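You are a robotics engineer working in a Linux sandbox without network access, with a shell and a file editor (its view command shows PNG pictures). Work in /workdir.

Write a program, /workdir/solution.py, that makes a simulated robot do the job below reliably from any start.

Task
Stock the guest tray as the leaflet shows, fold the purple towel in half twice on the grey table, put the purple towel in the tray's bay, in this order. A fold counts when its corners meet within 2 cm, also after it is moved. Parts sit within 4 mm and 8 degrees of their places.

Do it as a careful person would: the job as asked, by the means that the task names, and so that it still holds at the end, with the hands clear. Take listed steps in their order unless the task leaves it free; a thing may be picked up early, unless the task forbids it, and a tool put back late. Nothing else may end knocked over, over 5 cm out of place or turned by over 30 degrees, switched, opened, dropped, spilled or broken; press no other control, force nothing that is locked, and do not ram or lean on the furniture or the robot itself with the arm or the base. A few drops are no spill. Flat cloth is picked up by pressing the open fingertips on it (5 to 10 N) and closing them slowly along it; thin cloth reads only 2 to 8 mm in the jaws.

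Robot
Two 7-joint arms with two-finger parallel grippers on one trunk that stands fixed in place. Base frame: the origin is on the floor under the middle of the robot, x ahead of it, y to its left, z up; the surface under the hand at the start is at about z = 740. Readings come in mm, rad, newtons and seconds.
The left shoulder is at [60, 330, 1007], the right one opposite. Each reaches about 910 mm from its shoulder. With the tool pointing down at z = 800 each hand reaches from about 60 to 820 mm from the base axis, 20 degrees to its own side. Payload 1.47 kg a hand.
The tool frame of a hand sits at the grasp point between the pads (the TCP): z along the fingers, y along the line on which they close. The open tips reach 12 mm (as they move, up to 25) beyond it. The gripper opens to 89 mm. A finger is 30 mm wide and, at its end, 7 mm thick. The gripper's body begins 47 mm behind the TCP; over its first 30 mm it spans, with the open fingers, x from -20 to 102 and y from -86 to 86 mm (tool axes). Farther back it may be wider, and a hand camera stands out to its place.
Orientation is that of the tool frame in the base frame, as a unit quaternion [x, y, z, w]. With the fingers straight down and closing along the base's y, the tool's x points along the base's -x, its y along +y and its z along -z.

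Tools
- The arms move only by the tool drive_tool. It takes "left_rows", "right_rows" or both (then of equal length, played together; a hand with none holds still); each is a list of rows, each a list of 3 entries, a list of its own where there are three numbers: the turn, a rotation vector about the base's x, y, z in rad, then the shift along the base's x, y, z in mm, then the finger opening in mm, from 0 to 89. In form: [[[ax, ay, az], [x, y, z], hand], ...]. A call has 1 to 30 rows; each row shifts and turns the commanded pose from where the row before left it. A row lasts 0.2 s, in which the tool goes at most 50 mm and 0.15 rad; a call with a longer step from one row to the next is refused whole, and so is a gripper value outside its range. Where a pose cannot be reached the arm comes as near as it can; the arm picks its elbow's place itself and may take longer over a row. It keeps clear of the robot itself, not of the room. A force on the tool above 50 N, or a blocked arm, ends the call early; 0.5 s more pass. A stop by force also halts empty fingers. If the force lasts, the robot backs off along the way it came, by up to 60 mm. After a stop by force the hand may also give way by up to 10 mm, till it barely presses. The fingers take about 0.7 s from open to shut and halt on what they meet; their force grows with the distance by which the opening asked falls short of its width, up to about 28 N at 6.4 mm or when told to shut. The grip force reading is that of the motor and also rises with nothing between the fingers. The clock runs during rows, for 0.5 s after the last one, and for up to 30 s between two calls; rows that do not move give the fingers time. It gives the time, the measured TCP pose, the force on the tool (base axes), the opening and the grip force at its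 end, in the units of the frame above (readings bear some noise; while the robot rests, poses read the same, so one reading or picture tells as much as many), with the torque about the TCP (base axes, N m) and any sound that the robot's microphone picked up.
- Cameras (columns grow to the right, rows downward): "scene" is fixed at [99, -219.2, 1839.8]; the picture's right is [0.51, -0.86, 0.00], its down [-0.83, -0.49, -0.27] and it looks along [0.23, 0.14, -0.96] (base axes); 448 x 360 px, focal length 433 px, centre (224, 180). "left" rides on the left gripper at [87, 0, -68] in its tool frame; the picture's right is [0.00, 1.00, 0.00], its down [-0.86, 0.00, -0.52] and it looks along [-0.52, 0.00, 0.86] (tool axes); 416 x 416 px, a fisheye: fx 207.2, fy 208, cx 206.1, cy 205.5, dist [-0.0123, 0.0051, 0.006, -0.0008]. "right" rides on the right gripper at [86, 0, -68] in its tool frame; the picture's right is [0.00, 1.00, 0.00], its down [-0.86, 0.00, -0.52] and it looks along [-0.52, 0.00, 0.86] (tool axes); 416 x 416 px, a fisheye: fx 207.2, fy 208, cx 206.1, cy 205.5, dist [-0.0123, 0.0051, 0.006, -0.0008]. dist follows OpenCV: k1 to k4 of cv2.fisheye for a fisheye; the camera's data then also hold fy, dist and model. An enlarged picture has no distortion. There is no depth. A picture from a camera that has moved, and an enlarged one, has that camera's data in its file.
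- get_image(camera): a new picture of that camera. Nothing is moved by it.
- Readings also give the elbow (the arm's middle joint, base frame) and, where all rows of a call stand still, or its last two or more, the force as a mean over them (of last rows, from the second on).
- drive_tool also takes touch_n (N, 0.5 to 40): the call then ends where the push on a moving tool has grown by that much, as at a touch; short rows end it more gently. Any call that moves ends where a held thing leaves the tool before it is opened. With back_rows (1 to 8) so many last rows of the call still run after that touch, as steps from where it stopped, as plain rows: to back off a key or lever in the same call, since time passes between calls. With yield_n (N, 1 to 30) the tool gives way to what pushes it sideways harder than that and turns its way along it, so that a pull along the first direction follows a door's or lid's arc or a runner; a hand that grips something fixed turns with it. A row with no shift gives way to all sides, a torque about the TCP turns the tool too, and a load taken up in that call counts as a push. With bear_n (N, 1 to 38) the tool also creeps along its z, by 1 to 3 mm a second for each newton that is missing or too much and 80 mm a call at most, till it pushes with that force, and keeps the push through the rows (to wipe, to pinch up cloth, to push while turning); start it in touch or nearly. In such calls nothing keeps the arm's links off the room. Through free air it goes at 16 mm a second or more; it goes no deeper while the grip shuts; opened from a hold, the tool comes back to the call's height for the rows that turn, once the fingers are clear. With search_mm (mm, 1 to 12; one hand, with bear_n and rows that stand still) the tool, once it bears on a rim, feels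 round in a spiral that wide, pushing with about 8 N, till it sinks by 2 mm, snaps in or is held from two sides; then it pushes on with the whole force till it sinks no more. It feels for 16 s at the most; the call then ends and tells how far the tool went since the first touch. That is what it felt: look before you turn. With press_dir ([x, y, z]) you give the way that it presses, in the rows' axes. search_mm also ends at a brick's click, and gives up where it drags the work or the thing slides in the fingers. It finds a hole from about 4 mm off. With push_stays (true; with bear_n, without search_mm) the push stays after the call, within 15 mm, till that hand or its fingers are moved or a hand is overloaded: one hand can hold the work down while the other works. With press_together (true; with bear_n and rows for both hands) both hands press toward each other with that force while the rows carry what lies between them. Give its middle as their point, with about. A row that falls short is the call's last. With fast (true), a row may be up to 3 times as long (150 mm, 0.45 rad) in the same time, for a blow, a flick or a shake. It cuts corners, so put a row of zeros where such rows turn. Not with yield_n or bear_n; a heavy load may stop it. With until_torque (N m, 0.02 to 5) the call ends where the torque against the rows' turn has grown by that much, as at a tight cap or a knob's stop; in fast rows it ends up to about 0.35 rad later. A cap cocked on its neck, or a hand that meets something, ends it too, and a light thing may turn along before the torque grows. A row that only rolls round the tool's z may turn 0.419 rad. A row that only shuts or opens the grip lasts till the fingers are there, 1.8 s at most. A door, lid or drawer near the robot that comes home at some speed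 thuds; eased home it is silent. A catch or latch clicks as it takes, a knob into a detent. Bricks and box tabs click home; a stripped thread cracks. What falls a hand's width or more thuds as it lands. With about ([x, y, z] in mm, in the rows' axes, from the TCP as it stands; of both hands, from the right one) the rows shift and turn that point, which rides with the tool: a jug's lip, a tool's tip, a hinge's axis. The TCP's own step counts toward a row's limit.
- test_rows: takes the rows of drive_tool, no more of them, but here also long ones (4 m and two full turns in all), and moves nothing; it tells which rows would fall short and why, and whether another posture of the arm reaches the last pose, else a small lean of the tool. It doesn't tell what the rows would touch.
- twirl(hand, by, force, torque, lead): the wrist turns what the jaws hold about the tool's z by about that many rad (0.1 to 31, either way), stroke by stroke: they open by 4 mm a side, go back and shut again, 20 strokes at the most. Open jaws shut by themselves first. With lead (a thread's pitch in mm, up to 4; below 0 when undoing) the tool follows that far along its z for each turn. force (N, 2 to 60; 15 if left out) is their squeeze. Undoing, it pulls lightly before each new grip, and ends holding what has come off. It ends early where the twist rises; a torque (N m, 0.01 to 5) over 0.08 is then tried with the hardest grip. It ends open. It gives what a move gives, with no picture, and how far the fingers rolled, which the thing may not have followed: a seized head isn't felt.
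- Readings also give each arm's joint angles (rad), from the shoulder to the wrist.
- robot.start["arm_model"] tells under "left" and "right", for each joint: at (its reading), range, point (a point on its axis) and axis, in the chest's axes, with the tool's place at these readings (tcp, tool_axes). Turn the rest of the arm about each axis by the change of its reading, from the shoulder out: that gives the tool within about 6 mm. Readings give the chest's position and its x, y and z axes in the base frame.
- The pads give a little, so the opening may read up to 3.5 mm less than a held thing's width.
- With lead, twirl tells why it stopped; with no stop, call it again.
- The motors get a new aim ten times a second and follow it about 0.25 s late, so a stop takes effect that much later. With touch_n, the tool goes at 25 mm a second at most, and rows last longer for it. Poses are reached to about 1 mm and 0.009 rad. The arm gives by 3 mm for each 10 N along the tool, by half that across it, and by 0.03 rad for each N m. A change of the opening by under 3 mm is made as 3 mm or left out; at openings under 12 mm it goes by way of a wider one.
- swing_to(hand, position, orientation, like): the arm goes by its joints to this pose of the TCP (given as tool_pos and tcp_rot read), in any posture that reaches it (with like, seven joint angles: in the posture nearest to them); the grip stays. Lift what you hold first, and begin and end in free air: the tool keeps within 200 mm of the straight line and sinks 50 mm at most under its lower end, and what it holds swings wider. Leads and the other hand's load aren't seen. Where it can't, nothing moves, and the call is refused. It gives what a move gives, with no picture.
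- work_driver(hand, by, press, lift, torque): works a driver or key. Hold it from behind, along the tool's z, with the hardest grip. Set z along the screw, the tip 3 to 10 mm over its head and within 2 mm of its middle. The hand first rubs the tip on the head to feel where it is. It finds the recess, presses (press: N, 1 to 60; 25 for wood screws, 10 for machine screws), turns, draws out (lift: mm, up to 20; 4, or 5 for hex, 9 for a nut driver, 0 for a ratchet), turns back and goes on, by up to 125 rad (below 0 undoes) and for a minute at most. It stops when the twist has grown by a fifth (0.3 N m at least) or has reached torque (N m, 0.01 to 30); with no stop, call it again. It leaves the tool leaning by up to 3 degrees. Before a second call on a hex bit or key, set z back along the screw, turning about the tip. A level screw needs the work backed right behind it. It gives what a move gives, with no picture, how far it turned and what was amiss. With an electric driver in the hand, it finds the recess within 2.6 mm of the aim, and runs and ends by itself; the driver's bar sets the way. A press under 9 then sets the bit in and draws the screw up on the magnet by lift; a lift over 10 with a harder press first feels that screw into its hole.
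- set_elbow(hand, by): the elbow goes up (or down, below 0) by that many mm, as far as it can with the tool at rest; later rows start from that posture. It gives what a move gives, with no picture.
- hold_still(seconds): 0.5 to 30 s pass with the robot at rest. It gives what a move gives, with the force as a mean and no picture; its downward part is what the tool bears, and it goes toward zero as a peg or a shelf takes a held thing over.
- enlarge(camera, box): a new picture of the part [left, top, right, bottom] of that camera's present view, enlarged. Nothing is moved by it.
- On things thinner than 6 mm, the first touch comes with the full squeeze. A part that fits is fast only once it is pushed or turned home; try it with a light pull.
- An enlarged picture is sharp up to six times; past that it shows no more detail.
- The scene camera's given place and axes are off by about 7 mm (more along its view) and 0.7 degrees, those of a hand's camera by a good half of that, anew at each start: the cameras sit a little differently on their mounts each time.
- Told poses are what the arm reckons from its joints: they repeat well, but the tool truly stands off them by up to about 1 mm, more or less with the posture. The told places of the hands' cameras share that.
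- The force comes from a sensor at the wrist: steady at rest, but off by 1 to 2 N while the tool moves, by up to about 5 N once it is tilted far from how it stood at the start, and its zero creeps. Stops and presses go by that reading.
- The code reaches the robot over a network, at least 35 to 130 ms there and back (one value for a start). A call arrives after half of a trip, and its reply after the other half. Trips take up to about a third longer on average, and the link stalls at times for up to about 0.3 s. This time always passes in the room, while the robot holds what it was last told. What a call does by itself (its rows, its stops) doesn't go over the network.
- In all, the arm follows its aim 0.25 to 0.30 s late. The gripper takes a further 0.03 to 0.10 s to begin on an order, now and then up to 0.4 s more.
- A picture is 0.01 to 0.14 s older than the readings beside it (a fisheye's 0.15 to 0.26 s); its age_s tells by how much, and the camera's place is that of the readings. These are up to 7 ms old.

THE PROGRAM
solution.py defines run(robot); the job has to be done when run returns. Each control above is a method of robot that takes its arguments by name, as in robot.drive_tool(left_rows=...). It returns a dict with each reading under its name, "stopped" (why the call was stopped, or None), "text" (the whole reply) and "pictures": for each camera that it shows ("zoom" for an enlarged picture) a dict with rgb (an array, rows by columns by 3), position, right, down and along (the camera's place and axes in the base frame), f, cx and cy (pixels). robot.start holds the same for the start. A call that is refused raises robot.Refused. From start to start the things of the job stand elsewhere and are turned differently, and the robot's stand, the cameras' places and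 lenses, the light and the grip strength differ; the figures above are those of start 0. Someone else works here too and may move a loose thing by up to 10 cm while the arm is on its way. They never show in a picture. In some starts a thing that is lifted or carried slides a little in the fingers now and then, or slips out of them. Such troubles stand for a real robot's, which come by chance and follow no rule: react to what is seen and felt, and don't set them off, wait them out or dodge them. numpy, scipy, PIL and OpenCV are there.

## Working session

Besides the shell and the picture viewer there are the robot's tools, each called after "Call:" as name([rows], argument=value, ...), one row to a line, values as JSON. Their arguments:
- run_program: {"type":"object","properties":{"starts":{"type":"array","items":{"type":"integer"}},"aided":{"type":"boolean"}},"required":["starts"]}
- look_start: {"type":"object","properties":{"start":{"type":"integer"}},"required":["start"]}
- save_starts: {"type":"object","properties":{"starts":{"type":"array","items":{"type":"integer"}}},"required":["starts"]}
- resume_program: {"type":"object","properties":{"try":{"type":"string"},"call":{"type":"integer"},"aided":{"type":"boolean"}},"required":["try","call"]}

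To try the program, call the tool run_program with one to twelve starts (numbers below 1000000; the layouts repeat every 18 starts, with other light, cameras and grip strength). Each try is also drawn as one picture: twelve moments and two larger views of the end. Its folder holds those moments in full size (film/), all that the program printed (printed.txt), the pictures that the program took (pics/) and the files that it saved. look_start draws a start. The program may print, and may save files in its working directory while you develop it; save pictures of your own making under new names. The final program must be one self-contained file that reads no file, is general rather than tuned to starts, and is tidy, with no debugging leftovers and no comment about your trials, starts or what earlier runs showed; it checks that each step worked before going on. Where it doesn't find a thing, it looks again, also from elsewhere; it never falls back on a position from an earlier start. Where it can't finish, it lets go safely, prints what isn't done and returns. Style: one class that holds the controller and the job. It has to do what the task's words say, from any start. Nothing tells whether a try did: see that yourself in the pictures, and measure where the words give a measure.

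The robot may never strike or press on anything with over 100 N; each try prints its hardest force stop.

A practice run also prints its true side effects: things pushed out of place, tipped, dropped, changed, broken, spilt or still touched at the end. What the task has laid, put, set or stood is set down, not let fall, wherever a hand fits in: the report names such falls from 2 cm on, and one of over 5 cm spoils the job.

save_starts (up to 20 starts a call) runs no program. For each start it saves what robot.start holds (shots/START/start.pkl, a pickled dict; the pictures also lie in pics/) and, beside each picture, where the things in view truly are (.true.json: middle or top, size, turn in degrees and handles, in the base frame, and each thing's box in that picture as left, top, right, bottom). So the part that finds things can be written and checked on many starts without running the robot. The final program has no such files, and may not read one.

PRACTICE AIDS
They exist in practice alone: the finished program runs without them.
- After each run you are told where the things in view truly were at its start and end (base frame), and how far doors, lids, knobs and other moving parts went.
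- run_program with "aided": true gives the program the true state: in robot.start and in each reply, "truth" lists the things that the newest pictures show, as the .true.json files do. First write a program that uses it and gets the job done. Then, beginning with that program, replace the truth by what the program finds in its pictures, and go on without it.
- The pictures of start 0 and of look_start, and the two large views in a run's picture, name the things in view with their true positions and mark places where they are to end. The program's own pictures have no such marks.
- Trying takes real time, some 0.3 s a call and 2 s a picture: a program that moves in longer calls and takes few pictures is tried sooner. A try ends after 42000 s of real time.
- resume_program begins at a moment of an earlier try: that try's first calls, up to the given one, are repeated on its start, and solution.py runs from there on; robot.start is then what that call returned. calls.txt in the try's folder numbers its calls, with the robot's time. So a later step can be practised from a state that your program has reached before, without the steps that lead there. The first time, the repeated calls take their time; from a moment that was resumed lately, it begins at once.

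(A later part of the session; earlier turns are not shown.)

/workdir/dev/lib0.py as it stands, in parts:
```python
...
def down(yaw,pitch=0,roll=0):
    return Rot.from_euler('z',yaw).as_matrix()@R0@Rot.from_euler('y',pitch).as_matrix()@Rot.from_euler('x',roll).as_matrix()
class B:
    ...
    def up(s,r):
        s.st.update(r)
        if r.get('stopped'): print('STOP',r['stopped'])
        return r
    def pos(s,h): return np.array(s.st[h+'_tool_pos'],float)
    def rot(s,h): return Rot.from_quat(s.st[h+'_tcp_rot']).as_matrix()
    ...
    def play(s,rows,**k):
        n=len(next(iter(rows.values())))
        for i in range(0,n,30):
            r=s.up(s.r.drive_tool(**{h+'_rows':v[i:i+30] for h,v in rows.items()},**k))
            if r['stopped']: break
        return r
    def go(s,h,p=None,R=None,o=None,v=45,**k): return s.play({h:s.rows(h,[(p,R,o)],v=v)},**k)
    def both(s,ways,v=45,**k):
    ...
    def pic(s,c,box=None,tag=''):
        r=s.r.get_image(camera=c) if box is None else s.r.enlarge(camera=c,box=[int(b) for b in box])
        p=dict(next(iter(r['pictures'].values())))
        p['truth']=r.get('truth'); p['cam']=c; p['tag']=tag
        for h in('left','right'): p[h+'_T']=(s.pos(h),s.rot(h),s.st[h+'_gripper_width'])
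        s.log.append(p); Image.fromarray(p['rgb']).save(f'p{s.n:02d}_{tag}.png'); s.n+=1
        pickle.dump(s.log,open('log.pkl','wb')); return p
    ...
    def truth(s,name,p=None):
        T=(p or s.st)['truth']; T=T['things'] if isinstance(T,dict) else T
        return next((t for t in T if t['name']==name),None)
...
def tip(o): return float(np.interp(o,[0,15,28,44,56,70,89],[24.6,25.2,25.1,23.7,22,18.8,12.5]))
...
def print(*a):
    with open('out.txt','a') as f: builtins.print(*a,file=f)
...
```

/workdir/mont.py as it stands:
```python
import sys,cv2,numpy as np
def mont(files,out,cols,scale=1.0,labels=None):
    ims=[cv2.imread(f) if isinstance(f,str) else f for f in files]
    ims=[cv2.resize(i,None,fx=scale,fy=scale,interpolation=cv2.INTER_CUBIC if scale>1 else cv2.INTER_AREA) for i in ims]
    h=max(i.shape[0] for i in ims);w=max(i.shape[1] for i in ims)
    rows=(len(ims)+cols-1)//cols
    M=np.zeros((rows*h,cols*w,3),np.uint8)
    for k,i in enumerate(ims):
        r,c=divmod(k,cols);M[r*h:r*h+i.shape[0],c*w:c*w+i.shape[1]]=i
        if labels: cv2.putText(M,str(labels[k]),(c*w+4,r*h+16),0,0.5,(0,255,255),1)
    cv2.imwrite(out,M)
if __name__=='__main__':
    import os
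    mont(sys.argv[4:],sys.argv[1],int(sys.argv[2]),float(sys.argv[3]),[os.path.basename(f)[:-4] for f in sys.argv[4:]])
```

```bash
cd /workdir/dev; cat > cl.py <<'EOF'
Z=np.array([0,0,1.])
def unit(v): v=np.array(v,float); return v/np.linalg.norm(v)
def flat(v): return unit([v[0],v[1],0])
def facing(d,yaw0):
    a=np.arctan2(d[1],d[0])-np.pi/2
    return a+np.pi*np.round((yaw0-a)/np.pi)
def look(b):
    for c in ('scene','right','left'):
        t=b.truth('purple towel',b.r.get_image(camera=c))
        if t: return np.array(t['own_corners']),t
def stack(b,tag):
    c,t=look(b); m=np.array(t.get('middle',t.get('position'))); g=m-c.mean(0)
    an=np.arctan2(g[1],g[0])+np.arctan2(61,86); a=np.array([np.cos(an),np.sin(an),0]); l=np.cross(Z,a); D=c[:,None]-c[None]
    print('%-7s'%tag,' '.join('%3d,%3d,%2d'%((x-c[0])@a,(x-c[0])@l,x[2]-740) for x in c[[0,3,2,1]]),'top %d'%(t['top_z']-740),'SPREAD %.0f'%np.linalg.norm(D[...,:2],axis=2).max(),'at',c[0][:2],'%.0f deg'%np.degrees(an))
    return c,a,l,m
def leaned(d,lam,yaw0):
    return Rot.from_rotvec(np.cross(d,Z)*lam).as_matrix()@down(facing(d,yaw0))
def tcp(inner,d,lam,o):
    z=d*np.sin(lam)-Z*np.cos(lam); y=d*np.cos(lam)+Z*np.sin(lam)
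    return inner-y*o/2-z*tip(o)
def innertip(b,h,d):
    R=b.rot(h); y=R[:,1]*np.sign(R[:,1]@d); o=b.st[h+'_gripper_width']
    return b.pos(h)+R[:,2]*tip(o)+y*o/2
def tips(b,h): return b.pos(h)+b.rot(h)[:,2]*25
def sweep(d,lam,os,z=None):
    P=[tcp(Z*(0 if z is None else z(o)),d,lam,o) for o in os]
    return [[[0,0,0],list(q-p),float(o)] for p,q,o in zip(P,P[1:],os[1:])]
def pinch(b,E,d,Y,dist,lam,top,shut,F=7):
    o=min(89,(dist+10)/np.cos(lam)); z=max(top+3,746+o*np.sin(lam))
    P={h:np.r_[(E[h]+d*dist)[:2],z] for h in E}
    b.both({h:[(tcp(P[h]+Z*60,d,lam,o),leaned(d,lam,Y[h]),o)] for h in E})
    b.both({h:[(tcp(P[h],d,lam,o),None,o)] for h in E},v=25)
    b.play({h:[[[0,0,0],[0,0,0],o]]*7+sweep(d,lam,np.linspace(o,shut,9))+[[[0,0,0],[0,0,0],0]]*2 for h in E},bear_n=F)
    for h in E: b.op[h]=0; print('  pinch w',b.st[h+'_gripper_width'],b.st[h+'_grip_force'],innertip(b,h,d)-P[h]*[1,1,0])
def release(b,hs,d,lam,o,floor):
    rows={}
    for h in hs:
        zi=innertip(b,h,d)[2]; w=b.st[h+'_gripper_width']
        rows[h]=sweep(d,lam,np.linspace(w,o,7),lambda x:max(0,floor+(x+7)*np.sin(lam)-zi) if x>w else 0); b.op[h]=o
    b.play(rows); b.both({h:[(b.pos(h)+Z*25,None,None),(b.pos(h)+Z*90,None,None)] for h in hs},v=25)
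def arc(b,ends,d,Y,l0,l1,height,t0=0,t1=1,n=10,S=None):
    ways={}; S=S or {h:tips(b,h) for h in ends}
    for h,e in ends.items():
        s=S[h]; w=[]
        for t in np.linspace(0,1,n+1)[1:]:
            if not t0+1e-6<t<=t1+1e-6: continue
            Q=leaned(d,l0+(-l1-l0)*t,Y[h])
            p=s+(e-s)*(1-np.cos(np.pi*t))/2+[0,0,height*np.sin(np.pi*t)]
            w.append((p-Q[:,2]*25,Q,None))
        ways[h]=w
    b.both(ways,v=30)
    if t1==1: print('  tip err',[tips(b,h)-ends[h] for h in ends])
    return S
def home(b,h,p,yaw,q7):
    b.up(b.r.swing_to(hand=h,position=list(map(float,p)),orientation=list(Rot.from_matrix(down(yaw)).as_quat()),like=[0.5,-0.2,-0.2,2.1,0,1.2,q7]))
KEYS=[97.2, -17.2, 237.0, 71.3, 112.6, 23.9, 118.0, 49.9, 170.1, 5.2, 111.5]
def folds(b,lean1=0.25,H1=95,g1=35,s2=60,g2=42,lean2=0.5,H2=65,over=0):
    Y={'left':1.5*np.pi,'right':-1.5*np.pi}
    home(b,'left',[430,195,1000],Y['left'],1.9); home(b,'right',[430,-195,1000],Y['right'],1.9)
    c,_=look(b); a=flat(c[2]+c[3]-c[0]-c[1]); l=np.cross(Z,a)
    P={'left':c[0]+a*70-l*40,'right':c[1]+a*70+l*40}
    b.both({h:[(np.r_[P[h][:2],860],None,20),(np.r_[P[h][:2],747+25],None,None)] for h in P})
    b.play({h:[[[0,0,0],[0,0,0],20]]*4+[[[0,0,0],[-8,-8,0],20]]*3 for h in P},bear_n=4)
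    b.both({h:[(b.pos(h)+[0,0,80],None,None)] for h in P})
    c,_=look(b); a=flat(c[2]+c[3]-c[0]-c[1]); l=np.cross(Z,a)
    pinch(b,{'left':c[3]-l*25,'right':c[2]+l*25},-a,Y,g1,0,746,7)
    c,_=look(b); z=757
    E=lambda c:{'left':np.r_[(c[0]-l*16+a*g1)[:2],z],'right':np.r_[(c[1]+l*34+a*g1)[:2],z]}
    S=arc(b,E(c),-a,Y,0,lean1,H1,0,0.7); c,_=look(b); arc(b,E(c),-a,Y,0,lean1,H1,0.7,1,S=S)
    release(b,Y,a,lean1,g1+12,747)
    b.both({'left':[([400,350,1050],down(Y['left']),None)],'right':[([380,-200,900],down(-np.pi),50)]})
    c,t=look(b); print('FOLD1',np.array([(c[3]-c[0])@a,(c[3]-c[0])@l,c[3][2]-740]),np.array([(c[2]-c[1])@a,(c[2]-c[1])@l,c[2][2]-740]),'top',t['top_z']-740,c[0]); b.pic('right',[56,80,356,380],'fold1')
    h='right'; Y={h:-np.pi}; l=flat(c[0]-c[1]); a=np.cross(l,Z)
    pinch(b,{h:c[1]+a*s2},l,Y,g2,0.1,754,9)
    c,_=look(b)
    E=lambda c:{h:np.r_[(c[0]+a*s2-l*(g2-over))[:2],770]}
    S=arc(b,E(c),l,Y,0.1,lean2,H2,0,0.7); c,_=look(b); arc(b,E(c),l,Y,0.1,lean2,H2,0.7,1,S=S)
    release(b,Y,-l,lean2,g2+20,754)
    b.go(h,np.r_[(c[0]+a*60-l*60)[:2],880],down(-np.pi)); b.pic(h,[56,80,356,380],'fold2')
    return stack(b,'FOLD2')
def carry(b,S,mode,s,dist,lam,drag,tag):
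    c,a,l,m=S; h='right'
    if mode=='far': d=-a; e=m+a*88+l*(61-s); Y={h:-1.5*np.pi}; L=172-dist
    else: d=l; e=m+a*(s-86)-l*59; Y={h:-np.pi}; L=122-dist
    pinch(b,{h:e},d,Y,dist,lam,769,18); p=b.pos(h)
    b.both({h:[(p+Z*L*0.6+d*L*0.2,None,None),(p+Z*(L+10)+d*L*0.6,None,None),(p+Z*(L+40)+d*L*0.8,None,None)]},v=20); print('  w',b.st[h+'_gripper_width']); b.pic(h,[56,80,356,380],tag+'lift')
    q=p+d*drag
    b.both({h:[(q+Z*(L+5)+d*L*0.8,None,None),(q+Z*L*0.75+d*L*0.45,None,None),(q+Z*L*0.4+d*L*0.15,None,None),(q+Z*4,None,None),(p+Z*3,None,None)]},v=20)
    release(b,Y,d,lam,min(89,(dist+14)/np.cos(lam)),742)
    b.go(h,np.r_[m[:2],880],down(-np.pi)); b.pic(h,[56,80,356,380],tag+'end')
    return stack(b,tag)
EOF
cat > e10.py <<'EOF'
def run(robot):
    b=B(robot); k=KEYS.index(round(float(b.st['pictures']['scene']['position'][0]),1)); t0=time.time()
    F=[{},dict(over=8),dict(lean1=0.1,over=8,s2=86),dict(H1=85,over=8,s2=45),dict(lean2=0.3,over=8),dict(g1=32,g2=36,over=8),dict(H2=50,over=8),dict(H2=80,over=8),dict(lean2=0.7,over=8),dict(g2=50,over=8,s2=70),dict(lean1=0.3,over=14)][k]
    C=[('spine',86,45,0.3,0),('spine',86,45,0.3,30),('spine',55,45,0.3,0),('spine',55,45,0.3,30),('spine',35,45,0.3,30),('spine',70,58,0.22,30),('spine',60,36,0.35,30),
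       ('far',61,45,0.3,40),('far',61,62,0.2,40),('far',85,45,0.3,40),('far',40,45,0.3,40)][k]
    print(F,C)
    S=folds(b,**F)
    for tag in 'AB': S=carry(b,S,*C,tag)
    print('t',int(time.time()-t0))
EOF
cat lib0.py cl.py e10.py > ../solution.py; cd ..; python3 -c "
import json
d=json.load(open('shots/17/pics/000_scene.true.json')); T=d['things'] if isinstance(d,dict) else d
print([t for t in T if 'towel' in t['name']])"
```

```text
[{'name': 'purple towel', 'centre': [490.0, -85.0, 743.0], 'corners': [[318.0, -211.0, 743.0], [660.0, -202.0, 744.0], [661.0, 38.0, 748.0], [314.0, 37.0, 743.0]], 'top_z': 752.0, 'own_corners': [[314.0, 37.0, 743.0], [318.0, -211.0, 743.0], [660.0, -202.0, 744.0], [661.0, 38.0, 748.0]], 'lies_open': 1.0, 'box': [176, 88, 275, 211]}]
```

```bash
cd /workdir/dev; sed -i "s/t.get('middle',t.get('position'))/t['centre']/" cl.py; cat lib0.py cl.py e10.py > ../solution.py
```

```text
(no output)
```

Call:
run_program(starts=[17,35,53,71,89,107,125,143,161,179,197], aided=true)

```text
start 17: the program ran to its end; ended at 88 s after 53 calls; force stops 0; side effects: none; picture: runs/016_start17/film.png
truly, at the start (base frame, mm): bamboo guest tray middle [460.0, -461.0, 752.0], turned 6.0 degrees; white soap dish middle [328.0, 403.0, 758.0], turned 161.0 degrees; bamboo soap rack middle [476.0, 386.0, 753.0], turned 23.0 degrees; orange guest soap middle [392.0, 319.0, 762.0], turned 168.0 degrees; blue tooth mug middle [471.0, 238.0, 790.0], turned -79.0 degrees; green guest bottle middle [473.0, 168.0, 790.0], turned -174.0 degrees; pink guest bottle middle [319.0, 116.0, 754.0], turned 102.0 degrees; yellow guest bottle middle [413.0, 167.0, 790.0], turned 47.0 degrees; purple towel middle [490.0, -85.0, 743.0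], its own corners [[314.0, 37.0, 743.0], [318.0, -211.0, 743.0], [660.0, -202.0, 744.0], [661.0, 38.0, 748.0]], 100% lying open; grey table top [695.0, -70.0, 740.0], turned -90.0 degrees; tray's bay top [406.0, -466.0, 747.0], turned 6.0 degrees; toiletries board middle [416.0, 288.0, 744.0], turned -79.0 degrees; guest tray leaflet middle [760.0, -120.0, 873.0], turned -90.0 degrees
truly, at the end (base frame, mm): bamboo guest tray middle [460.0, -461.0, 752.0], turned 6.0 degrees; white soap dish middle [328.0, 403.0, 758.0], turned 161.0 degrees; bamboo soap rack middle [476.0, 386.0, 753.0], turned 23.0 degrees; orange guest soap middle [392.0, 319.0, 762.0], turned 168.0 degrees; blue tooth mug middle [471.0, 238.0, 790.0], turned -79.0 degrees; green guest bottle middle [473.0, 168.0, 790.0], turned -174.0 degrees; pink guest bottle middle [319.0, 116.0, 754.0], turned 102.0 degrees; yellow guest bottle middle [413.0, 167.0, 790.0], turned 47.0 degrees; purple towel middle [367.0, -35.0, 756.0], its own corners [[315.0, -30.0, 743.0], [290.0, -13.0, 784.0], [280.0, 8.0, 769.0], [314.0, -8.0, 742.0]], 25% lying open; grey table top [695.0, -70.0, 740.0], turned -90.0 degrees; tray's bay top [406.0, -466.0, 747.0], turned 6.0 degrees; toiletries board middle [416.0, 288.0, 744.0], turned -79.0 degrees; guest tray leaflet middle [760.0, -120.0, 873.0], turned -90.0 degrees

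start 35: the program ran to its end; ended at 87 s after 53 calls; force stops 0; side effects: none; picture: runs/016_start35/film.png
truly, at the start (base frame, mm): bamboo guest tray middle [460.0, -461.0, 752.0], turned 6.0 degrees; white soap dish middle [328.0, 403.0, 758.0], turned 161.0 degrees; bamboo soap rack middle [476.0, 386.0, 753.0], turned 23.0 degrees; orange guest soap middle [392.0, 319.0, 762.0], turned 168.0 degrees; blue tooth mug middle [471.0, 238.0, 790.0], turned -79.0 degrees; green guest bottle middle [473.0, 168.0, 790.0], turned -174.0 degrees; pink guest bottle middle [319.0, 116.0, 754.0], turned 102.0 degrees; yellow guest bottle middle [413.0, 167.0, 790.0], turned 47.0 degrees; purple towel middle [490.0, -85.0, 743.0], its own corners [[314.0, 37.0, 743.0], [318.0, -211.0, 743.0], [660.0, -202.0, 744.0], [661.0, 38.0, 748.0]], 100% lying open; grey table top [695.0, -70.0, 740.0], turned -90.0 degrees; tray's bay top [406.0, -466.0, 747.0], turned 6.0 degrees; toiletries board middle [416.0, 288.0, 744.0], turned -79.0 degrees; guest tray leaflet middle [760.0, -120.0, 873.0], turned -90.0 degrees
truly, at the end (base frame, mm): bamboo guest tray middle [460.0, -461.0, 752.0], turned 6.0 degrees; white soap dish middle [328.0, 403.0, 758.0], turned 161.0 degrees; bamboo soap rack middle [476.0, 386.0, 753.0], turned 23.0 degrees; orange guest soap middle [392.0, 319.0, 762.0], turned 168.0 degrees; blue tooth mug middle [471.0, 238.0, 790.0], turned -79.0 degrees; green guest bottle middle [473.0, 168.0, 790.0], turned -174.0 degrees; pink guest bottle middle [319.0, 116.0, 754.0], turned 102.0 degrees; yellow guest bottle middle [413.0, 167.0, 790.0], turned 47.0 degrees; purple towel middle [371.0, -25.0, 753.0], its own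 corners [[305.0, 40.0, 743.0], [285.0, 5.0, 767.0], [276.0, 21.0, 749.0], [293.0, 46.0, 743.0]], 27% lying open; grey table top [695.0, -70.0, 740.0], turned -90.0 degrees; tray's bay top [406.0, -466.0, 747.0], turned 6.0 degrees; toiletries board middle [416.0, 288.0, 744.0], turned -79.0 degrees; guest tray leaflet middle [760.0, -120.0, 873.0], turned -90.0 degrees

start 53: the program ran to its end; ended at 84 s after 53 calls; force stops 0; side effects: none; picture: runs/016_start53/film.png
truly, at the start (base frame, mm): bamboo guest tray middle [460.0, -461.0, 752.0], turned 6.0 degrees; white soap dish middle [328.0, 403.0, 758.0], turned 161.0 degrees; bamboo soap rack middle [476.0, 386.0, 753.0], turned 23.0 degrees; orange guest soap middle [392.0, 319.0, 762.0], turned 168.0 degrees; blue tooth mug middle [471.0, 238.0, 790.0], turned -79.0 degrees; green guest bottle middle [473.0, 168.0, 790.0], turned -174.0 degrees; pink guest bottle middle [319.0, 116.0, 754.0], turned 102.0 degrees; yellow guest bottle middle [413.0, 167.0, 790.0], turned 47.0 degrees; purple towel middle [490.0, -85.0, 743.0], its own corners [[314.0, 37.0, 743.0], [318.0, -211.0, 743.0], [660.0, -202.0, 744.0], [661.0, 38.0, 748.0]], 100% lying open; grey table top [695.0, -70.0, 740.0], turned -90.0 degrees; tray's bay top [406.0, -466.0, 747.0], turned 6.0 degrees; toiletries board middle [416.0, 288.0, 744.0], turned -79.0 degrees
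truly, at the end (base frame, mm): bamboo guest tray middle [460.0, -461.0, 752.0], turned 6.0 degrees; white soap dish middle [328.0, 403.0, 758.0], turned 161.0 degrees; bamboo soap rack middle [476.0, 386.0, 753.0], turned 23.0 degrees; orange guest soap middle [392.0, 319.0, 762.0], turned 168.0 degrees; blue tooth mug middle [471.0, 238.0, 790.0], turned -79.0 degrees; green guest bottle middle [473.0, 168.0, 790.0], turned -174.0 degrees; pink guest bottle middle [319.0, 116.0, 754.0], turned 102.0 degrees; yellow guest bottle middle [413.0, 167.0, 790.0], turned 47.0 degrees; purple towel middle [369.0, -28.0, 756.0], its own corners [[292.0, 18.0, 743.0], [293.0, 14.0, 766.0], [281.0, 28.0, 752.0], [286.0, 29.0, 747.0]], 25% lying open; grey table top [695.0, -70.0, 740.0], turned -90.0 degrees; tray's bay top [406.0, -466.0, 747.0], turned 6.0 degrees; toiletries board middle [416.0, 288.0, 744.0], turned -79.0 degrees; guest tray leaflet middle [760.0, -120.0, 873.0], turned -90.0 degrees

start 71: the program ran to its end; ended at 85 s after 53 calls; force stops 0; side effects: none; picture: runs/016_start71/film.png
truly, at the start (base frame, mm): bamboo guest tray middle [460.0, -461.0, 752.0], turned 6.0 degrees; white soap dish middle [328.0, 403.0, 758.0], turned 161.0 degrees; bamboo soap rack middle [476.0, 386.0, 753.0], turned 23.0 degrees; orange guest soap middle [392.0, 319.0, 762.0], turned 168.0 degrees; blue tooth mug middle [471.0, 238.0, 790.0], turned -79.0 degrees; green guest bottle middle [473.0, 168.0, 790.0], turned -174.0 degrees; pink guest bottle middle [319.0, 116.0, 754.0], turned 102.0 degrees; yellow guest bottle middle [413.0, 167.0, 790.0], turned 47.0 degrees; purple towel middle [490.0, -85.0, 743.0], its own corners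 [[314.0, 37.0, 743.0], [318.0, -211.0, 743.0], [660.0, -202.0, 744.0], [661.0, 38.0, 748.0]], 100% lying open; grey table top [695.0, -70.0, 740.0], turned -90.0 degrees; tray's bay top [406.0, -466.0, 747.0], turned 6.0 degrees; toiletries board middle [416.0, 288.0, 744.0], turned -79.0 degrees; guest tray leaflet middle [760.0, -120.0, 873.0], turned -90.0 degrees
truly, at the end (base frame, mm): bamboo guest tray middle [460.0, -461.0, 752.0], turned 6.0 degrees; white soap dish middle [328.0, 403.0, 758.0], turned 161.0 degrees; bamboo soap rack middle [476.0, 386.0, 753.0], turned 23.0 degrees; orange guest soap middle [392.0, 319.0, 762.0], turned 168.0 degrees; blue tooth mug middle [471.0, 238.0, 790.0], turned -79.0 degrees; green guest bottle middle [473.0, 168.0, 790.0], turned -174.0 degrees; pink guest bottle middle [319.0, 116.0, 754.0], turned 102.0 degrees; yellow guest bottle middle [413.0, 167.0, 790.0], turned 47.0 degrees; purple towel middle [358.0, -53.0, 761.0], its own corners [[316.0, -11.0, 743.0], [286.0, 6.0, 763.0], [292.0, 19.0, 743.0], [330.0, -7.0, 742.0]], 22% lying open; grey table top [695.0, -70.0, 740.0], turned -90.0 degrees; tray's bay top [406.0, -466.0, 747.0], turned 6.0 degrees; toiletries board middle [416.0, 288.0, 744.0], turned -79.0 degrees; guest tray leaflet middle [760.0, -120.0, 873.0], turned -90.0 degrees

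start 89: the program ran to its end; ended at 90 s after 53 calls; force stops 0; side effects: none; picture: runs/016_start89/film.png
truly, at the start (base frame, mm): bamboo guest tray middle [461.0, -461.0, 752.0], turned 6.0 degrees; white soap dish middle [327.0, 403.0, 758.0], turned 161.0 degrees; bamboo soap rack middle [476.0, 386.0, 753.0], turned 23.0 degrees; orange guest soap middle [392.0, 319.0, 762.0], turned 168.0 degrees; blue tooth mug middle [471.0, 238.0, 790.0], turned -79.0 degrees; green guest bottle middle [473.0, 168.0, 790.0], turned -174.0 degrees; pink guest bottle middle [319.0, 117.0, 754.0], turned 102.0 degrees; yellow guest bottle middle [413.0, 167.0, 790.0], turned 47.0 degrees; purple towel middle [490.0, -85.0, 743.0], its own corners [[314.0, 37.0, 743.0], [319.0, -211.0, 743.0], [660.0, -202.0, 744.0], [661.0, 38.0, 748.0]], 100% lying open; grey table top [695.0, -70.0, 740.0], turned -90.0 degrees; tray's bay top [406.0, -466.0, 747.0], turned 6.0 degrees; toiletries board middle [416.0, 288.0, 744.0], turned -79.0 degrees; guest tray leaflet middle [760.0, -120.0, 873.0], turned -90.0 degrees
truly, at the end (base frame, mm): bamboo guest tray middle [461.0, -461.0, 752.0], turned 6.0 degrees; white soap dish middle [327.0, 403.0, 758.0], turned 161.0 degrees; bamboo soap rack middle [476.0, 386.0, 753.0], turned 23.0 degrees; orange guest soap middle [392.0, 319.0, 762.0], turned 168.0 degrees; blue tooth mug middle [471.0, 238.0, 790.0], turned -79.0 degrees; green guest bottle middle [473.0, 168.0, 790.0], turned -174.0 degrees; pink guest bottle middle [319.0, 117.0, 754.0], turned 102.0 degrees; yellow guest bottle middle [413.0, 167.0, 790.0], turned 47.0 degrees; purple towel middle [353.0, -33.0, 759.0], its own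 corners [[277.0, -8.0, 743.0], [271.0, 1.0, 764.0], [263.0, 13.0, 748.0], [270.0, 11.0, 743.0]], 24% lying open; grey table top [695.0, -70.0, 740.0], turned -90.0 degrees; tray's bay top [406.0, -466.0, 747.0], turned 6.0 degrees; toiletries board middle [416.0, 288.0, 744.0], turned -79.0 degrees; guest tray leaflet middle [760.0, -120.0, 873.0], turned -90.0 degrees

start 107: the program ran to its end; ended at 87 s after 53 calls; force stops 0; side effects: none; picture: runs/016_start107/film.png
truly, at the start (base frame, mm): bamboo guest tray middle [461.0, -461.0, 752.0], turned 6.0 degrees; white soap dish middle [327.0, 403.0, 758.0], turned 161.0 degrees; bamboo soap rack middle [476.0, 386.0, 753.0], turned 23.0 degrees; orange guest soap middle [392.0, 319.0, 762.0], turned 168.0 degrees; blue tooth mug middle [471.0, 238.0, 790.0], turned -79.0 degrees; green guest bottle middle [473.0, 168.0, 790.0], turned -174.0 degrees; pink guest bottle middle [319.0, 117.0, 754.0], turned 102.0 degrees; yellow guest bottle middle [413.0, 167.0, 790.0], turned 47.0 degrees; purple towel middle [490.0, -85.0, 743.0], its own corners [[314.0, 37.0, 743.0], [319.0, -211.0, 743.0], [660.0, -202.0, 744.0], [661.0, 38.0, 748.0]], 100% lying open; grey table top [695.0, -70.0, 740.0], turned -90.0 degrees; tray's bay top [406.0, -466.0, 747.0], turned 6.0 degrees; toiletries board middle [416.0, 288.0, 744.0], turned -79.0 degrees; guest tray leaflet middle [760.0, -120.0, 873.0], turned -90.0 degrees
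truly, at the end (base frame, mm): bamboo guest tray middle [461.0, -461.0, 752.0], turned 6.0 degrees; white soap dish middle [327.0, 403.0, 758.0], turned 161.0 degrees; bamboo soap rack middle [476.0, 386.0, 753.0], turned 23.0 degrees; orange guest soap middle [392.0, 319.0, 762.0], turned 168.0 degrees; blue tooth mug middle [471.0, 238.0, 790.0], turned -79.0 degrees; green guest bottle middle [473.0, 168.0, 790.0], turned -174.0 degrees; pink guest bottle middle [319.0, 117.0, 754.0], turned 102.0 degrees; yellow guest bottle middle [413.0, 167.0, 790.0], turned 47.0 degrees; purple towel middle [368.0, -14.0, 757.0], its own corners [[291.0, 29.0, 743.0], [297.0, 26.0, 765.0], [275.0, 35.0, 754.0], [283.0, 40.0, 743.0]], 24% lying open; grey table top [695.0, -70.0, 740.0], turned -90.0 degrees; tray's bay top [406.0, -466.0, 747.0], turned 6.0 degrees; toiletries board middle [416.0, 288.0, 744.0], turned -79.0 degrees; guest tray leaflet middle [760.0, -120.0, 873.0], turned -90.0 degrees

start 125: the program ran to its end; ended at 82 s after 53 calls; force stops 0; side effects: none; picture: runs/016_start125/film.png
truly, at the start (base frame, mm): bamboo guest tray middle [460.0, -461.0, 752.0], turned 6.0 degrees; white soap dish middle [328.0, 403.0, 758.0], turned 161.0 degrees; bamboo soap rack middle [476.0, 386.0, 753.0], turned 23.0 degrees; orange guest soap middle [392.0, 319.0, 762.0], turned 168.0 degrees; blue tooth mug middle [471.0, 238.0, 790.0], turned -79.0 degrees; green guest bottle middle [473.0, 168.0, 790.0], turned -174.0 degrees; pink guest bottle middle [319.0, 116.0, 754.0], turned 102.0 degrees; yellow guest bottle middle [413.0, 167.0, 790.0], turned 47.0 degrees; purple towel middle [490.0, -85.0, 743.0], its own corners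 [[314.0, 37.0, 743.0], [318.0, -211.0, 743.0], [660.0, -202.0, 744.0], [661.0, 38.0, 748.0]], 100% lying open; grey table top [695.0, -70.0, 740.0], turned -90.0 degrees; tray's bay top [406.0, -466.0, 747.0], turned 6.0 degrees; toiletries board middle [416.0, 288.0, 744.0], turned -79.0 degrees; guest tray leaflet middle [760.0, -120.0, 873.0], turned -90.0 degrees
truly, at the end (base frame, mm): bamboo guest tray middle [460.0, -461.0, 752.0], turned 6.0 degrees; white soap dish middle [328.0, 403.0, 758.0], turned 161.0 degrees; bamboo soap rack middle [476.0, 386.0, 753.0], turned 23.0 degrees; orange guest soap middle [392.0, 319.0, 762.0], turned 168.0 degrees; blue tooth mug middle [471.0, 238.0, 790.0], turned -79.0 degrees; green guest bottle middle [473.0, 168.0, 790.0], turned -174.0 degrees; pink guest bottle middle [319.0, 116.0, 754.0], turned 102.0 degrees; yellow guest bottle middle [413.0, 167.0, 790.0], turned 47.0 degrees; purple towel middle [358.0, -37.0, 758.0], its own corners [[302.0, 24.0, 743.0], [275.0, -13.0, 761.0], [266.0, 0.0, 741.0], [298.0, 39.0, 743.0]], 25% lying open; grey table top [695.0, -70.0, 740.0], turned -90.0 degrees; tray's bay top [406.0, -466.0, 747.0], turned 6.0 degrees; toiletries board middle [416.0, 288.0, 744.0], turned -79.0 degrees; guest tray leaflet middle [760.0, -120.0, 873.0], turned -90.0 degrees

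start 143: the program ran to its end; ended at 101 s after 53 calls; force stops 0; side effects: none; picture: runs/016_start143/film.png
truly, at the start (base frame, mm): bamboo guest tray middle [460.0, -461.0, 752.0], turned 6.0 degrees; white soap dish middle [328.0, 403.0, 758.0], turned 161.0 degrees; bamboo soap rack middle [476.0, 386.0, 753.0], turned 23.0 degrees; orange guest soap middle [392.0, 319.0, 762.0], turned 168.0 degrees; blue tooth mug middle [471.0, 238.0, 790.0], turned -79.0 degrees; green guest bottle middle [473.0, 168.0, 790.0], turned -174.0 degrees; pink guest bottle middle [319.0, 116.0, 754.0], turned 102.0 degrees; yellow guest bottle middle [413.0, 167.0, 790.0], turned 47.0 degrees; purple towel middle [490.0, -85.0, 743.0], its own corners [[314.0, 37.0, 743.0], [318.0, -211.0, 743.0], [660.0, -202.0, 744.0], [661.0, 38.0, 748.0]], 100% lying open; grey table top [695.0, -70.0, 740.0], turned -90.0 degrees; tray's bay top [406.0, -466.0, 747.0], turned 6.0 degrees; toiletries board middle [416.0, 288.0, 744.0], turned -79.0 degrees; guest tray leaflet middle [760.0, -120.0, 873.0], turned -90.0 degrees
truly, at the end (base frame, mm): bamboo guest tray middle [460.0, -461.0, 752.0], turned 6.0 degrees; white soap dish middle [328.0, 403.0, 758.0], turned 161.0 degrees; bamboo soap rack middle [476.0, 386.0, 753.0], turned 23.0 degrees; orange guest soap middle [392.0, 319.0, 762.0], turned 168.0 degrees; blue tooth mug middle [471.0, 238.0, 790.0], turned -79.0 degrees; green guest bottle middle [473.0, 168.0, 790.0], turned -174.0 degrees; pink guest bottle middle [319.0, 116.0, 754.0], turned 102.0 degrees; yellow guest bottle middle [413.0, 167.0, 790.0], turned 47.0 degrees; purple towel middle [379.0, -42.0, 753.0], its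 own corners [[325.0, 1.0, 743.0], [292.0, 14.0, 763.0], [294.0, 29.0, 743.0], [319.0, 26.0, 743.0]], 27% lying open; grey table top [695.0, -70.0, 740.0], turned -90.0 degrees; tray's bay top [406.0, -466.0, 747.0], turned 6.0 degrees; toiletries board middle [416.0, 288.0, 744.0], turned -79.0 degrees; guest tray leaflet middle [760.0, -120.0, 873.0], turned -90.0 degrees

start 161: the program ran to its end; ended at 103 s after 53 calls; force stops 0; side effects: none; picture: runs/016_start161/film.png
truly, at the start (base frame, mm): bamboo guest tray middle [460.0, -461.0, 752.0], turned 6.0 degrees; white soap dish middle [328.0, 403.0, 758.0], turned 161.0 degrees; bamboo soap rack middle [476.0, 386.0, 753.0], turned 23.0 degrees; orange guest soap middle [392.0, 319.0, 762.0], turned 168.0 degrees; blue tooth mug middle [471.0, 238.0, 790.0], turned -79.0 degrees; green guest bottle middle [473.0, 168.0, 790.0], turned -174.0 degrees; pink guest bottle middle [319.0, 116.0, 754.0], turned 102.0 degrees; yellow guest bottle middle [413.0, 167.0, 790.0], turned 47.0 degrees; purple towel middle [490.0, -85.0, 743.0], its own corners [[314.0, 37.0, 743.0], [318.0, -211.0, 743.0], [660.0, -202.0, 744.0], [661.0, 38.0, 748.0]], 100% lying open; grey table top [695.0, -70.0, 740.0], turned -90.0 degrees; tray's bay top [406.0, -466.0, 747.0], turned 6.0 degrees; toiletries board middle [416.0, 288.0, 744.0], turned -79.0 degrees; guest tray leaflet middle [760.0, -120.0, 873.0], turned -90.0 degrees
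truly, at the end (base frame, mm): bamboo guest tray middle [460.0, -461.0, 752.0], turned 6.0 degrees; white soap dish middle [328.0, 403.0, 758.0], turned 161.0 degrees; bamboo soap rack middle [476.0, 386.0, 753.0], turned 23.0 degrees; orange guest soap middle [392.0, 319.0, 762.0], turned 168.0 degrees; blue tooth mug middle [471.0, 238.0, 790.0], turned -79.0 degrees; green guest bottle middle [473.0, 168.0, 790.0], turned -174.0 degrees; pink guest bottle middle [319.0, 116.0, 754.0], turned 102.0 degrees; yellow guest bottle middle [413.0, 167.0, 790.0], turned 47.0 degrees; purple towel middle [371.0, -52.0, 753.0], its own corners [[293.0, -11.0, 743.0], [286.0, -31.0, 766.0], [269.0, -24.0, 743.0], [288.0, 6.0, 747.0]], 28% lying open; grey table top [695.0, -70.0, 740.0], turned -90.0 degrees; tray's bay top [406.0, -466.0, 747.0], turned 6.0 degrees; toiletries board middle [416.0, 288.0, 744.0], turned -79.0 degrees; guest tray leaflet middle [760.0, -120.0, 873.0], turned -90.0 degrees

start 179: the program ran to its end; ended at 96 s after 53 calls; force stops 0; side effects: none; picture: runs/016_start179/film.png
truly, at the start (base frame, mm): bamboo guest tray middle [460.0, -461.0, 752.0], turned 6.0 degrees; white soap dish middle [328.0, 403.0, 758.0], turned 161.0 degrees; bamboo soap rack middle [476.0, 386.0, 753.0], turned 23.0 degrees; orange guest soap middle [392.0, 319.0, 762.0], turned 168.0 degrees; blue tooth mug middle [471.0, 238.0, 790.0], turned -79.0 degrees; green guest bottle middle [473.0, 168.0, 790.0], turned -174.0 degrees; pink guest bottle middle [319.0, 116.0, 754.0], turned 102.0 degrees; yellow guest bottle middle [413.0, 167.0, 790.0], turned 47.0 degrees; purple towel middle [490.0, -85.0, 743.0], its own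 corners [[314.0, 37.0, 743.0], [318.0, -211.0, 743.0], [660.0, -202.0, 744.0], [661.0, 38.0, 748.0]], 100% lying open; grey table top [695.0, -70.0, 740.0], turned -90.0 degrees; tray's bay top [406.0, -466.0, 747.0], turned 6.0 degrees; toiletries board middle [416.0, 288.0, 744.0], turned -79.0 degrees; guest tray leaflet middle [760.0, -120.0, 873.0], turned -90.0 degrees
truly, at the end (base frame, mm): bamboo guest tray middle [460.0, -461.0, 752.0], turned 6.0 degrees; white soap dish middle [328.0, 403.0, 758.0], turned 161.0 degrees; bamboo soap rack middle [476.0, 386.0, 753.0], turned 23.0 degrees; orange guest soap middle [392.0, 319.0, 762.0], turned 168.0 degrees; blue tooth mug middle [471.0, 238.0, 790.0], turned -79.0 degrees; green guest bottle middle [473.0, 168.0, 790.0], turned -174.0 degrees; pink guest bottle middle [319.0, 116.0, 754.0], turned 102.0 degrees; yellow guest bottle middle [413.0, 167.0, 790.0], turned 47.0 degrees; purple towel middle [375.0, -69.0, 760.0], its own corners [[356.0, -62.0, 743.0], [279.0, -34.0, 772.0], [318.0, -41.0, 743.0], [358.0, -40.0, 743.0]], 25% lying open; grey table top [695.0, -70.0, 740.0], turned -90.0 degrees; tray's bay top [406.0, -466.0, 747.0], turned 6.0 degrees; toiletries board middle [416.0, 288.0, 744.0], turned -79.0 degrees; guest tray leaflet middle [760.0, -120.0, 873.0], turned -90.0 degrees

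start 197: the program ran to its end; ended at 106 s after 53 calls; force stops 0; side effects: none; picture: runs/016_start197/film.png
truly, at the start (base frame, mm): bamboo guest tray middle [460.0, -461.0, 752.0], turned 6.0 degrees; white soap dish middle [328.0, 403.0, 758.0], turned 161.0 degrees; bamboo soap rack middle [476.0, 386.0, 753.0], turned 23.0 degrees; orange guest soap middle [392.0, 319.0, 762.0], turned 168.0 degrees; blue tooth mug middle [471.0, 238.0, 790.0], turned -79.0 degrees; green guest bottle middle [473.0, 168.0, 790.0], turned -174.0 degrees; pink guest bottle middle [319.0, 116.0, 754.0], turned 102.0 degrees; yellow guest bottle middle [413.0, 167.0, 790.0], turned 47.0 degrees; purple towel middle [490.0, -85.0, 743.0], its own corners [[314.0, 37.0, 743.0], [318.0, -211.0, 743.0], [660.0, -202.0, 744.0], [661.0, 38.0, 748.0]], 100% lying open; grey table top [695.0, -70.0, 740.0], turned -90.0 degrees; tray's bay top [406.0, -466.0, 747.0], turned 6.0 degrees; toiletries board middle [416.0, 288.0, 744.0], turned -79.0 degrees; guest tray leaflet middle [760.0, -120.0, 873.0], turned -90.0 degrees
truly, at the end (base frame, mm): bamboo guest tray middle [460.0, -461.0, 752.0], turned 6.0 degrees; white soap dish middle [328.0, 403.0, 758.0], turned 161.0 degrees; bamboo soap rack middle [476.0, 386.0, 753.0], turned 23.0 degrees; orange guest soap middle [392.0, 319.0, 762.0], turned 168.0 degrees; blue tooth mug middle [471.0, 238.0, 790.0], turned -79.0 degrees; green guest bottle middle [473.0, 168.0, 790.0], turned -174.0 degrees; pink guest bottle middle [319.0, 116.0, 754.0], turned 102.0 degrees; yellow guest bottle middle [413.0, 167.0, 790.0], turned 47.0 degrees; purple towel middle [387.0, -45.0, 755.0], its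 own corners [[321.0, -19.0, 743.0], [291.0, -9.0, 759.0], [274.0, -10.0, 743.0], [325.0, 6.0, 743.0]], 27% lying open; grey table top [695.0, -70.0, 740.0], turned -90.0 degrees; tray's bay top [406.0, -466.0, 747.0], turned 6.0 degrees; toiletries board middle [416.0, 288.0, 744.0], turned -79.0 degrees; guest tray leaflet middle [760.0, -120.0, 873.0], turned -90.0 degrees
```

```bash
cd /workdir; N=$(ls runs | tail -1 | cut -c1-3); for s in 17 35 53 71 89 107 125 143 161 179 197; do echo "== $s"; grep -v "tip err" runs/${N}_start$s/out.txt | sed 's/  pinch w \([0-9.]*\).*/\1/; s/^  w //' | awk '{ if (length($0)<6) printf "%s ",$0; else print }'; done
```

```text
== 17
{} ('spine', 86, 45, 0.3, 0)
4.8 7.3 STOP stopped in row 8 (left hand): the arm was blocked (forearm on something outside); the commanded pose is now the measured one
FOLD1 [-3.  8. 12.] [-12.   9.  15.] top 20.0 [291.  11. 743.]
8.7 FOLD2     0,  0, 3  -1,  8,10 -15,-15,13  -9,-23,28 top 34 SPREAD 32 at [290.   9.] 5 deg
13.2 12.3 A         0,  0, 3  13, 11, 3 -14, 27,22 -13,  8,36 top 57 SPREAD 32 at [297. -25.] 16 deg
12.9 11.2 B         0,  0, 3   4, 21, 2 -23, 45,29 -19, 23,44 top 44 SPREAD 52 at [315. -30.] 16 deg
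t 915 == 35
{'over': 8} ('spine', 86, 45, 0.3, 30)
4.9 5.2 STOP stopped in row 8 (left hand): the arm was blocked (forearm on something outside); the commanded pose is now the measured one
FOLD1 [-5. 10. 11.] [-14.  13.  15.] top 21.0 [293.  14. 743.]
8.8 FOLD2     0,  0, 3  -5, 10, 8 -16, -4,13  -6,-13,27 top 32 SPREAD 24 at [293.  11.] 3 deg
18.4 17.3 A         0,  0, 3  -4, 10, 7 -19, -9,11  -9,-25,28 top 36 SPREAD 36 at [294.  22.] 4 deg
15.7 14.8 B         0,  0, 3 -11,  6, 3 -29,-17, 9 -21,-34,27 top 36 SPREAD 42 at [305.  40.] 2 deg
t 920 == 53
{'lean1': 0.1, 'over': 8, 's2': 86} ('spine', 55, 45, 0.3, 0)
4.4 4.4 FOLD1 [-5.  8. 12.] [-14.  10.  16.] top 20.0 [292.  11. 743.]
8.4 FOLD2     0,  0, 3  -4,  8, 7  -2, 11,13   1, -2,26 top 34 SPREAD 14 at [292.   7.] 3 deg
15.2 15.2 A         0,  0, 3  -7, 10, 7 -12,  8,12  -4, -6,27 top 42 SPREAD 17 at [296.  14.] 3 deg
13.6 13.6 B         0,  0, 3  -5, 11, 7 -10, 10,12   0, -4,26 top 44 SPREAD 18 at [292.  18.] 4 deg
t 832 == 71
{'H1': 85, 'over': 8, 's2': 45} ('spine', 55, 45, 0.3, 30)
4.5 4.8 STOP stopped in row 8 (left hand): the arm was blocked (forearm on something outside); the commanded pose is now the measured one
FOLD1 [-1.  7. 13.] [-9. 10. 15.] top 19.0 [289.  12. 743.]
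8.0 FOLD2     0,  0, 3   0,  8, 9 -18,-14,11 -14,-23,29 top 33 SPREAD 35 at [289.  14.] 4 deg
12.5 12.0 A         0,  0, 3  11, 33, 3 -14, 10,11 -18, -8,27 top 53 SPREAD 51 at [293.   0.] -0 deg
10.8 10.5 B         0,  0, 3  12,  6, 2 -29, 24, 3 -32, 10,23 top 55 SPREAD 46 at [316. -11.] -11 deg
t 886 == 89
{'lean2': 0.3, 'over': 8} ('spine', 35, 45, 0.3, 30)
4.7 7.0 STOP stopped in row 8 (left hand): the arm was blocked (forearm on something outside); the commanded pose is now the measured one
FOLD1 [-2.  7. 12.] [-12.   9.  14.] top 19.0 [292.  12. 743.]
8.6 FOLD2     0,  0, 3  -2,  8, 8 -10, 11,12  -1,  2,30 top 35 SPREAD 16 at [291.   9.] 3 deg
14.4 14.0 A         0,  0, 3  -1, 23, 3  -2, 30, 6   6, 18,24 top 48 SPREAD 31 at [279. -11.] 11 deg
12.1 11.7 B         0,  0, 3  -3, 19, 3  -9, 23, 8  -4,  9,24 top 53 SPREAD 25 at [277.  -8.] 11 deg
t 949 == 107
{'g1': 32, 'g2': 36, 'over': 8} ('spine', 70, 58, 0.22, 30)
4.8 6.9 STOP stopped in row 9 (left hand): the arm was blocked; the commanded pose is now the measured one
FOLD1 [-12.   7.  13.] [-19.  10.  16.] top 20.0 [299.  14. 743.]
8.4 FOLD2     0,  0, 3 -12,  7, 7 -16,  7,12   1,  1,24 top 39 SPREAD 19 at [297.  11.] 2 deg
15.3 14.1 A         0,  0, 3  -7, 37, 3 -21, 32,18   0, 23,32 top 42 SPREAD 39 at [300.  -5.] 8 deg
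15.9 14.7 B         0,  0, 3  -6, 11, 3 -15,  7,14   5, -3,25 top 45 SPREAD 24 at [291.  29.] 6 deg
t 929 == 125
{'H2': 50, 'over': 8} ('spine', 60, 36, 0.35, 30)
4.3 4.7 STOP stopped in row 8 (left hand): the arm was blocked (forearm on something outside); the commanded pose is now the measured one
FOLD1 [-2.  9. 13.] [-14.  10.  15.] top 20.0 [291.  12. 743.]
8.3 FOLD2     0,  0, 3  -2,  9, 8 -16, -2,11  -7,-10,28 top 33 SPREAD 20 at [291.  10.] 5 deg
11.5 10.1 A         0,  0, 3  -3, 11, 3 -28,-17, 1 -18,-24,24 top 45 SPREAD 39 at [293.  18.] 4 deg
12.2 11.5 B         0,  0, 3  -3, 15, 3 -36,-23, 1 -27,-36,21 top 50 SPREAD 57 at [302.  24.] 1 deg
t 866 == 143
{'H2': 80, 'over': 8} ('far', 61, 45, 0.3, 40)
4.3 7.2 STOP stopped in row 8 (left hand): the arm was blocked (forearm on something outside); the commanded pose is now the measured one
FOLD1 [-3.  7. 12.] [-13.  10.  15.] top 20.0 [293.  13. 743.]
7.9 FOLD2     0,  0, 3  -3,  8, 8 -10,  7,12  -3,  0,27 top 32 SPREAD 13 at [293.   8.] 3 deg
12.8 11.5 A         0,  0, 3  -1, 20, 4 -13, 23, 7 -10, 14,27 top 32 SPREAD 27 at [300.  -5.] 3 deg
12.4 10.8 B         0,  0, 3  -7, 24, 3 -33, 25, 3 -33, 10,23 top 33 SPREAD 42 at [325.   1.] -4 deg
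t 1027
== 161
{'lean2': 0.7, 'over': 8} ('far', 61, 62, 0.2, 40)
4.4 6.8 STOP stopped in row 8 (left hand): the arm was blocked; the commanded pose is now the measured one
FOLD1 [-2. 10. 12.] [-15.  11.  14.] top 20.0 [292.  12. 743.]
8.1 FOLD2     0,  0, 3   0, 10,10 -21,-24,11 -15,-36,28 top 31 SPREAD 49 at [292.  10.] 7 deg
16.1 15.1 A         0,  0, 3  -7, 16, 7 -25, -8, 4 -11,-19,27 top 34 SPREAD 36 at [294.  -5.] 9 deg
16.1 15.6 B         0,  0, 3  -1, 17, 7 -26, -7, 3 -11,-18,26 top 40 SPREAD 37 at [293. -11.] 12 deg
t 1008
== 179
{'g2': 50, 'over': 8, 's2': 70} ('far', 85, 45, 0.3, 40)
4.8 5.2 STOP stopped in row 12 (left hand): the arm was blocked (forearm on something outside); the commanded pose is now the measured one
FOLD1 [-2.  7. 13.] [-12.   9.  15.] top 20.0 [291.  12. 743.]
12.8 FOLD2     0,  0, 3  -1,  8, 8  -6,  8,13  -1,  0,27 top 37 SPREAD 11 at [290.   8.] 4 deg
14.4 12.0 A         0,  0, 3   6, 18, 3 -25, 27, 3 -18, 20,19 top 40 SPREAD 37 at [301. -32.] 14 deg
12.0 10.4 B         0,  0, 3   4, 21, 3 -34, 25, 3 -72, 38,32 top 55 SPREAD 82 at [356. -62.] 8 deg
t 992 == 197
{'lean1': 0.3, 'over': 14} ('far', 40, 45, 0.3, 40)
6.0 6.8 FOLD1 [-4.  8. 12.] [-14.  11.  14.] top 20.0 [294.  13. 743.]
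8.5 FOLD2     0,  0, 3  -3,  9, 8 -11, 11,12  -1,  4,29 top 36 SPREAD 16 at [292.   8.] 4 deg
12.5 10.8 A         0,  0, 3  -5, 15, 6 -40,  5, 3 -26,  2,25 top 41 SPREAD 41 at [324.  12.] 1 deg
8.0 6.8 B         0,  0, 3   8, 23, 3 -44, 18, 3 -27, 15,19 top 44 SPREAD 53 at [321. -19.] 12 deg
t 1030
```

```bash
cd /workdir; cat runs/016_start17/out.txt | head -12; python3 mont.py v/a.png 6 0.72 runs/016_start{53,35,143}/p0*.png
```

```text
{} ('spine', 86, 45, 0.3, 0)
  pinch w 4.8 19.9 [  3.  -0. 743.]
  pinch w 7.3 3.3 [  2.   1. 743.]
  tip err [array([1., 0., 0.]), array([ 0., -0.,  0.])]
STOP stopped in row 8 (left hand): the arm was blocked (forearm on something outside); the commanded pose is now the measured one
FOLD1 [-3.  8. 12.] [-12.   9.  15.] top 20.0 [291.  11. 743.]
  pinch w 8.7 21.0 [  2.   2. 746.]
  tip err [array([ 1., -8., 27.])]
FOLD2     0,  0, 3  -1,  8,10 -15,-15,13  -9,-23,28 top 34 SPREAD 32 at [290.   9.] 5 deg
  pinch w 13.2 20.9 [  1.   4. 753.]
  w 12.3
A         0,  0, 3  13, 11, 3 -14, 27,22 -13,  8,36 top 57 SPREAD 32 at [297. -25.] 16 deg
```

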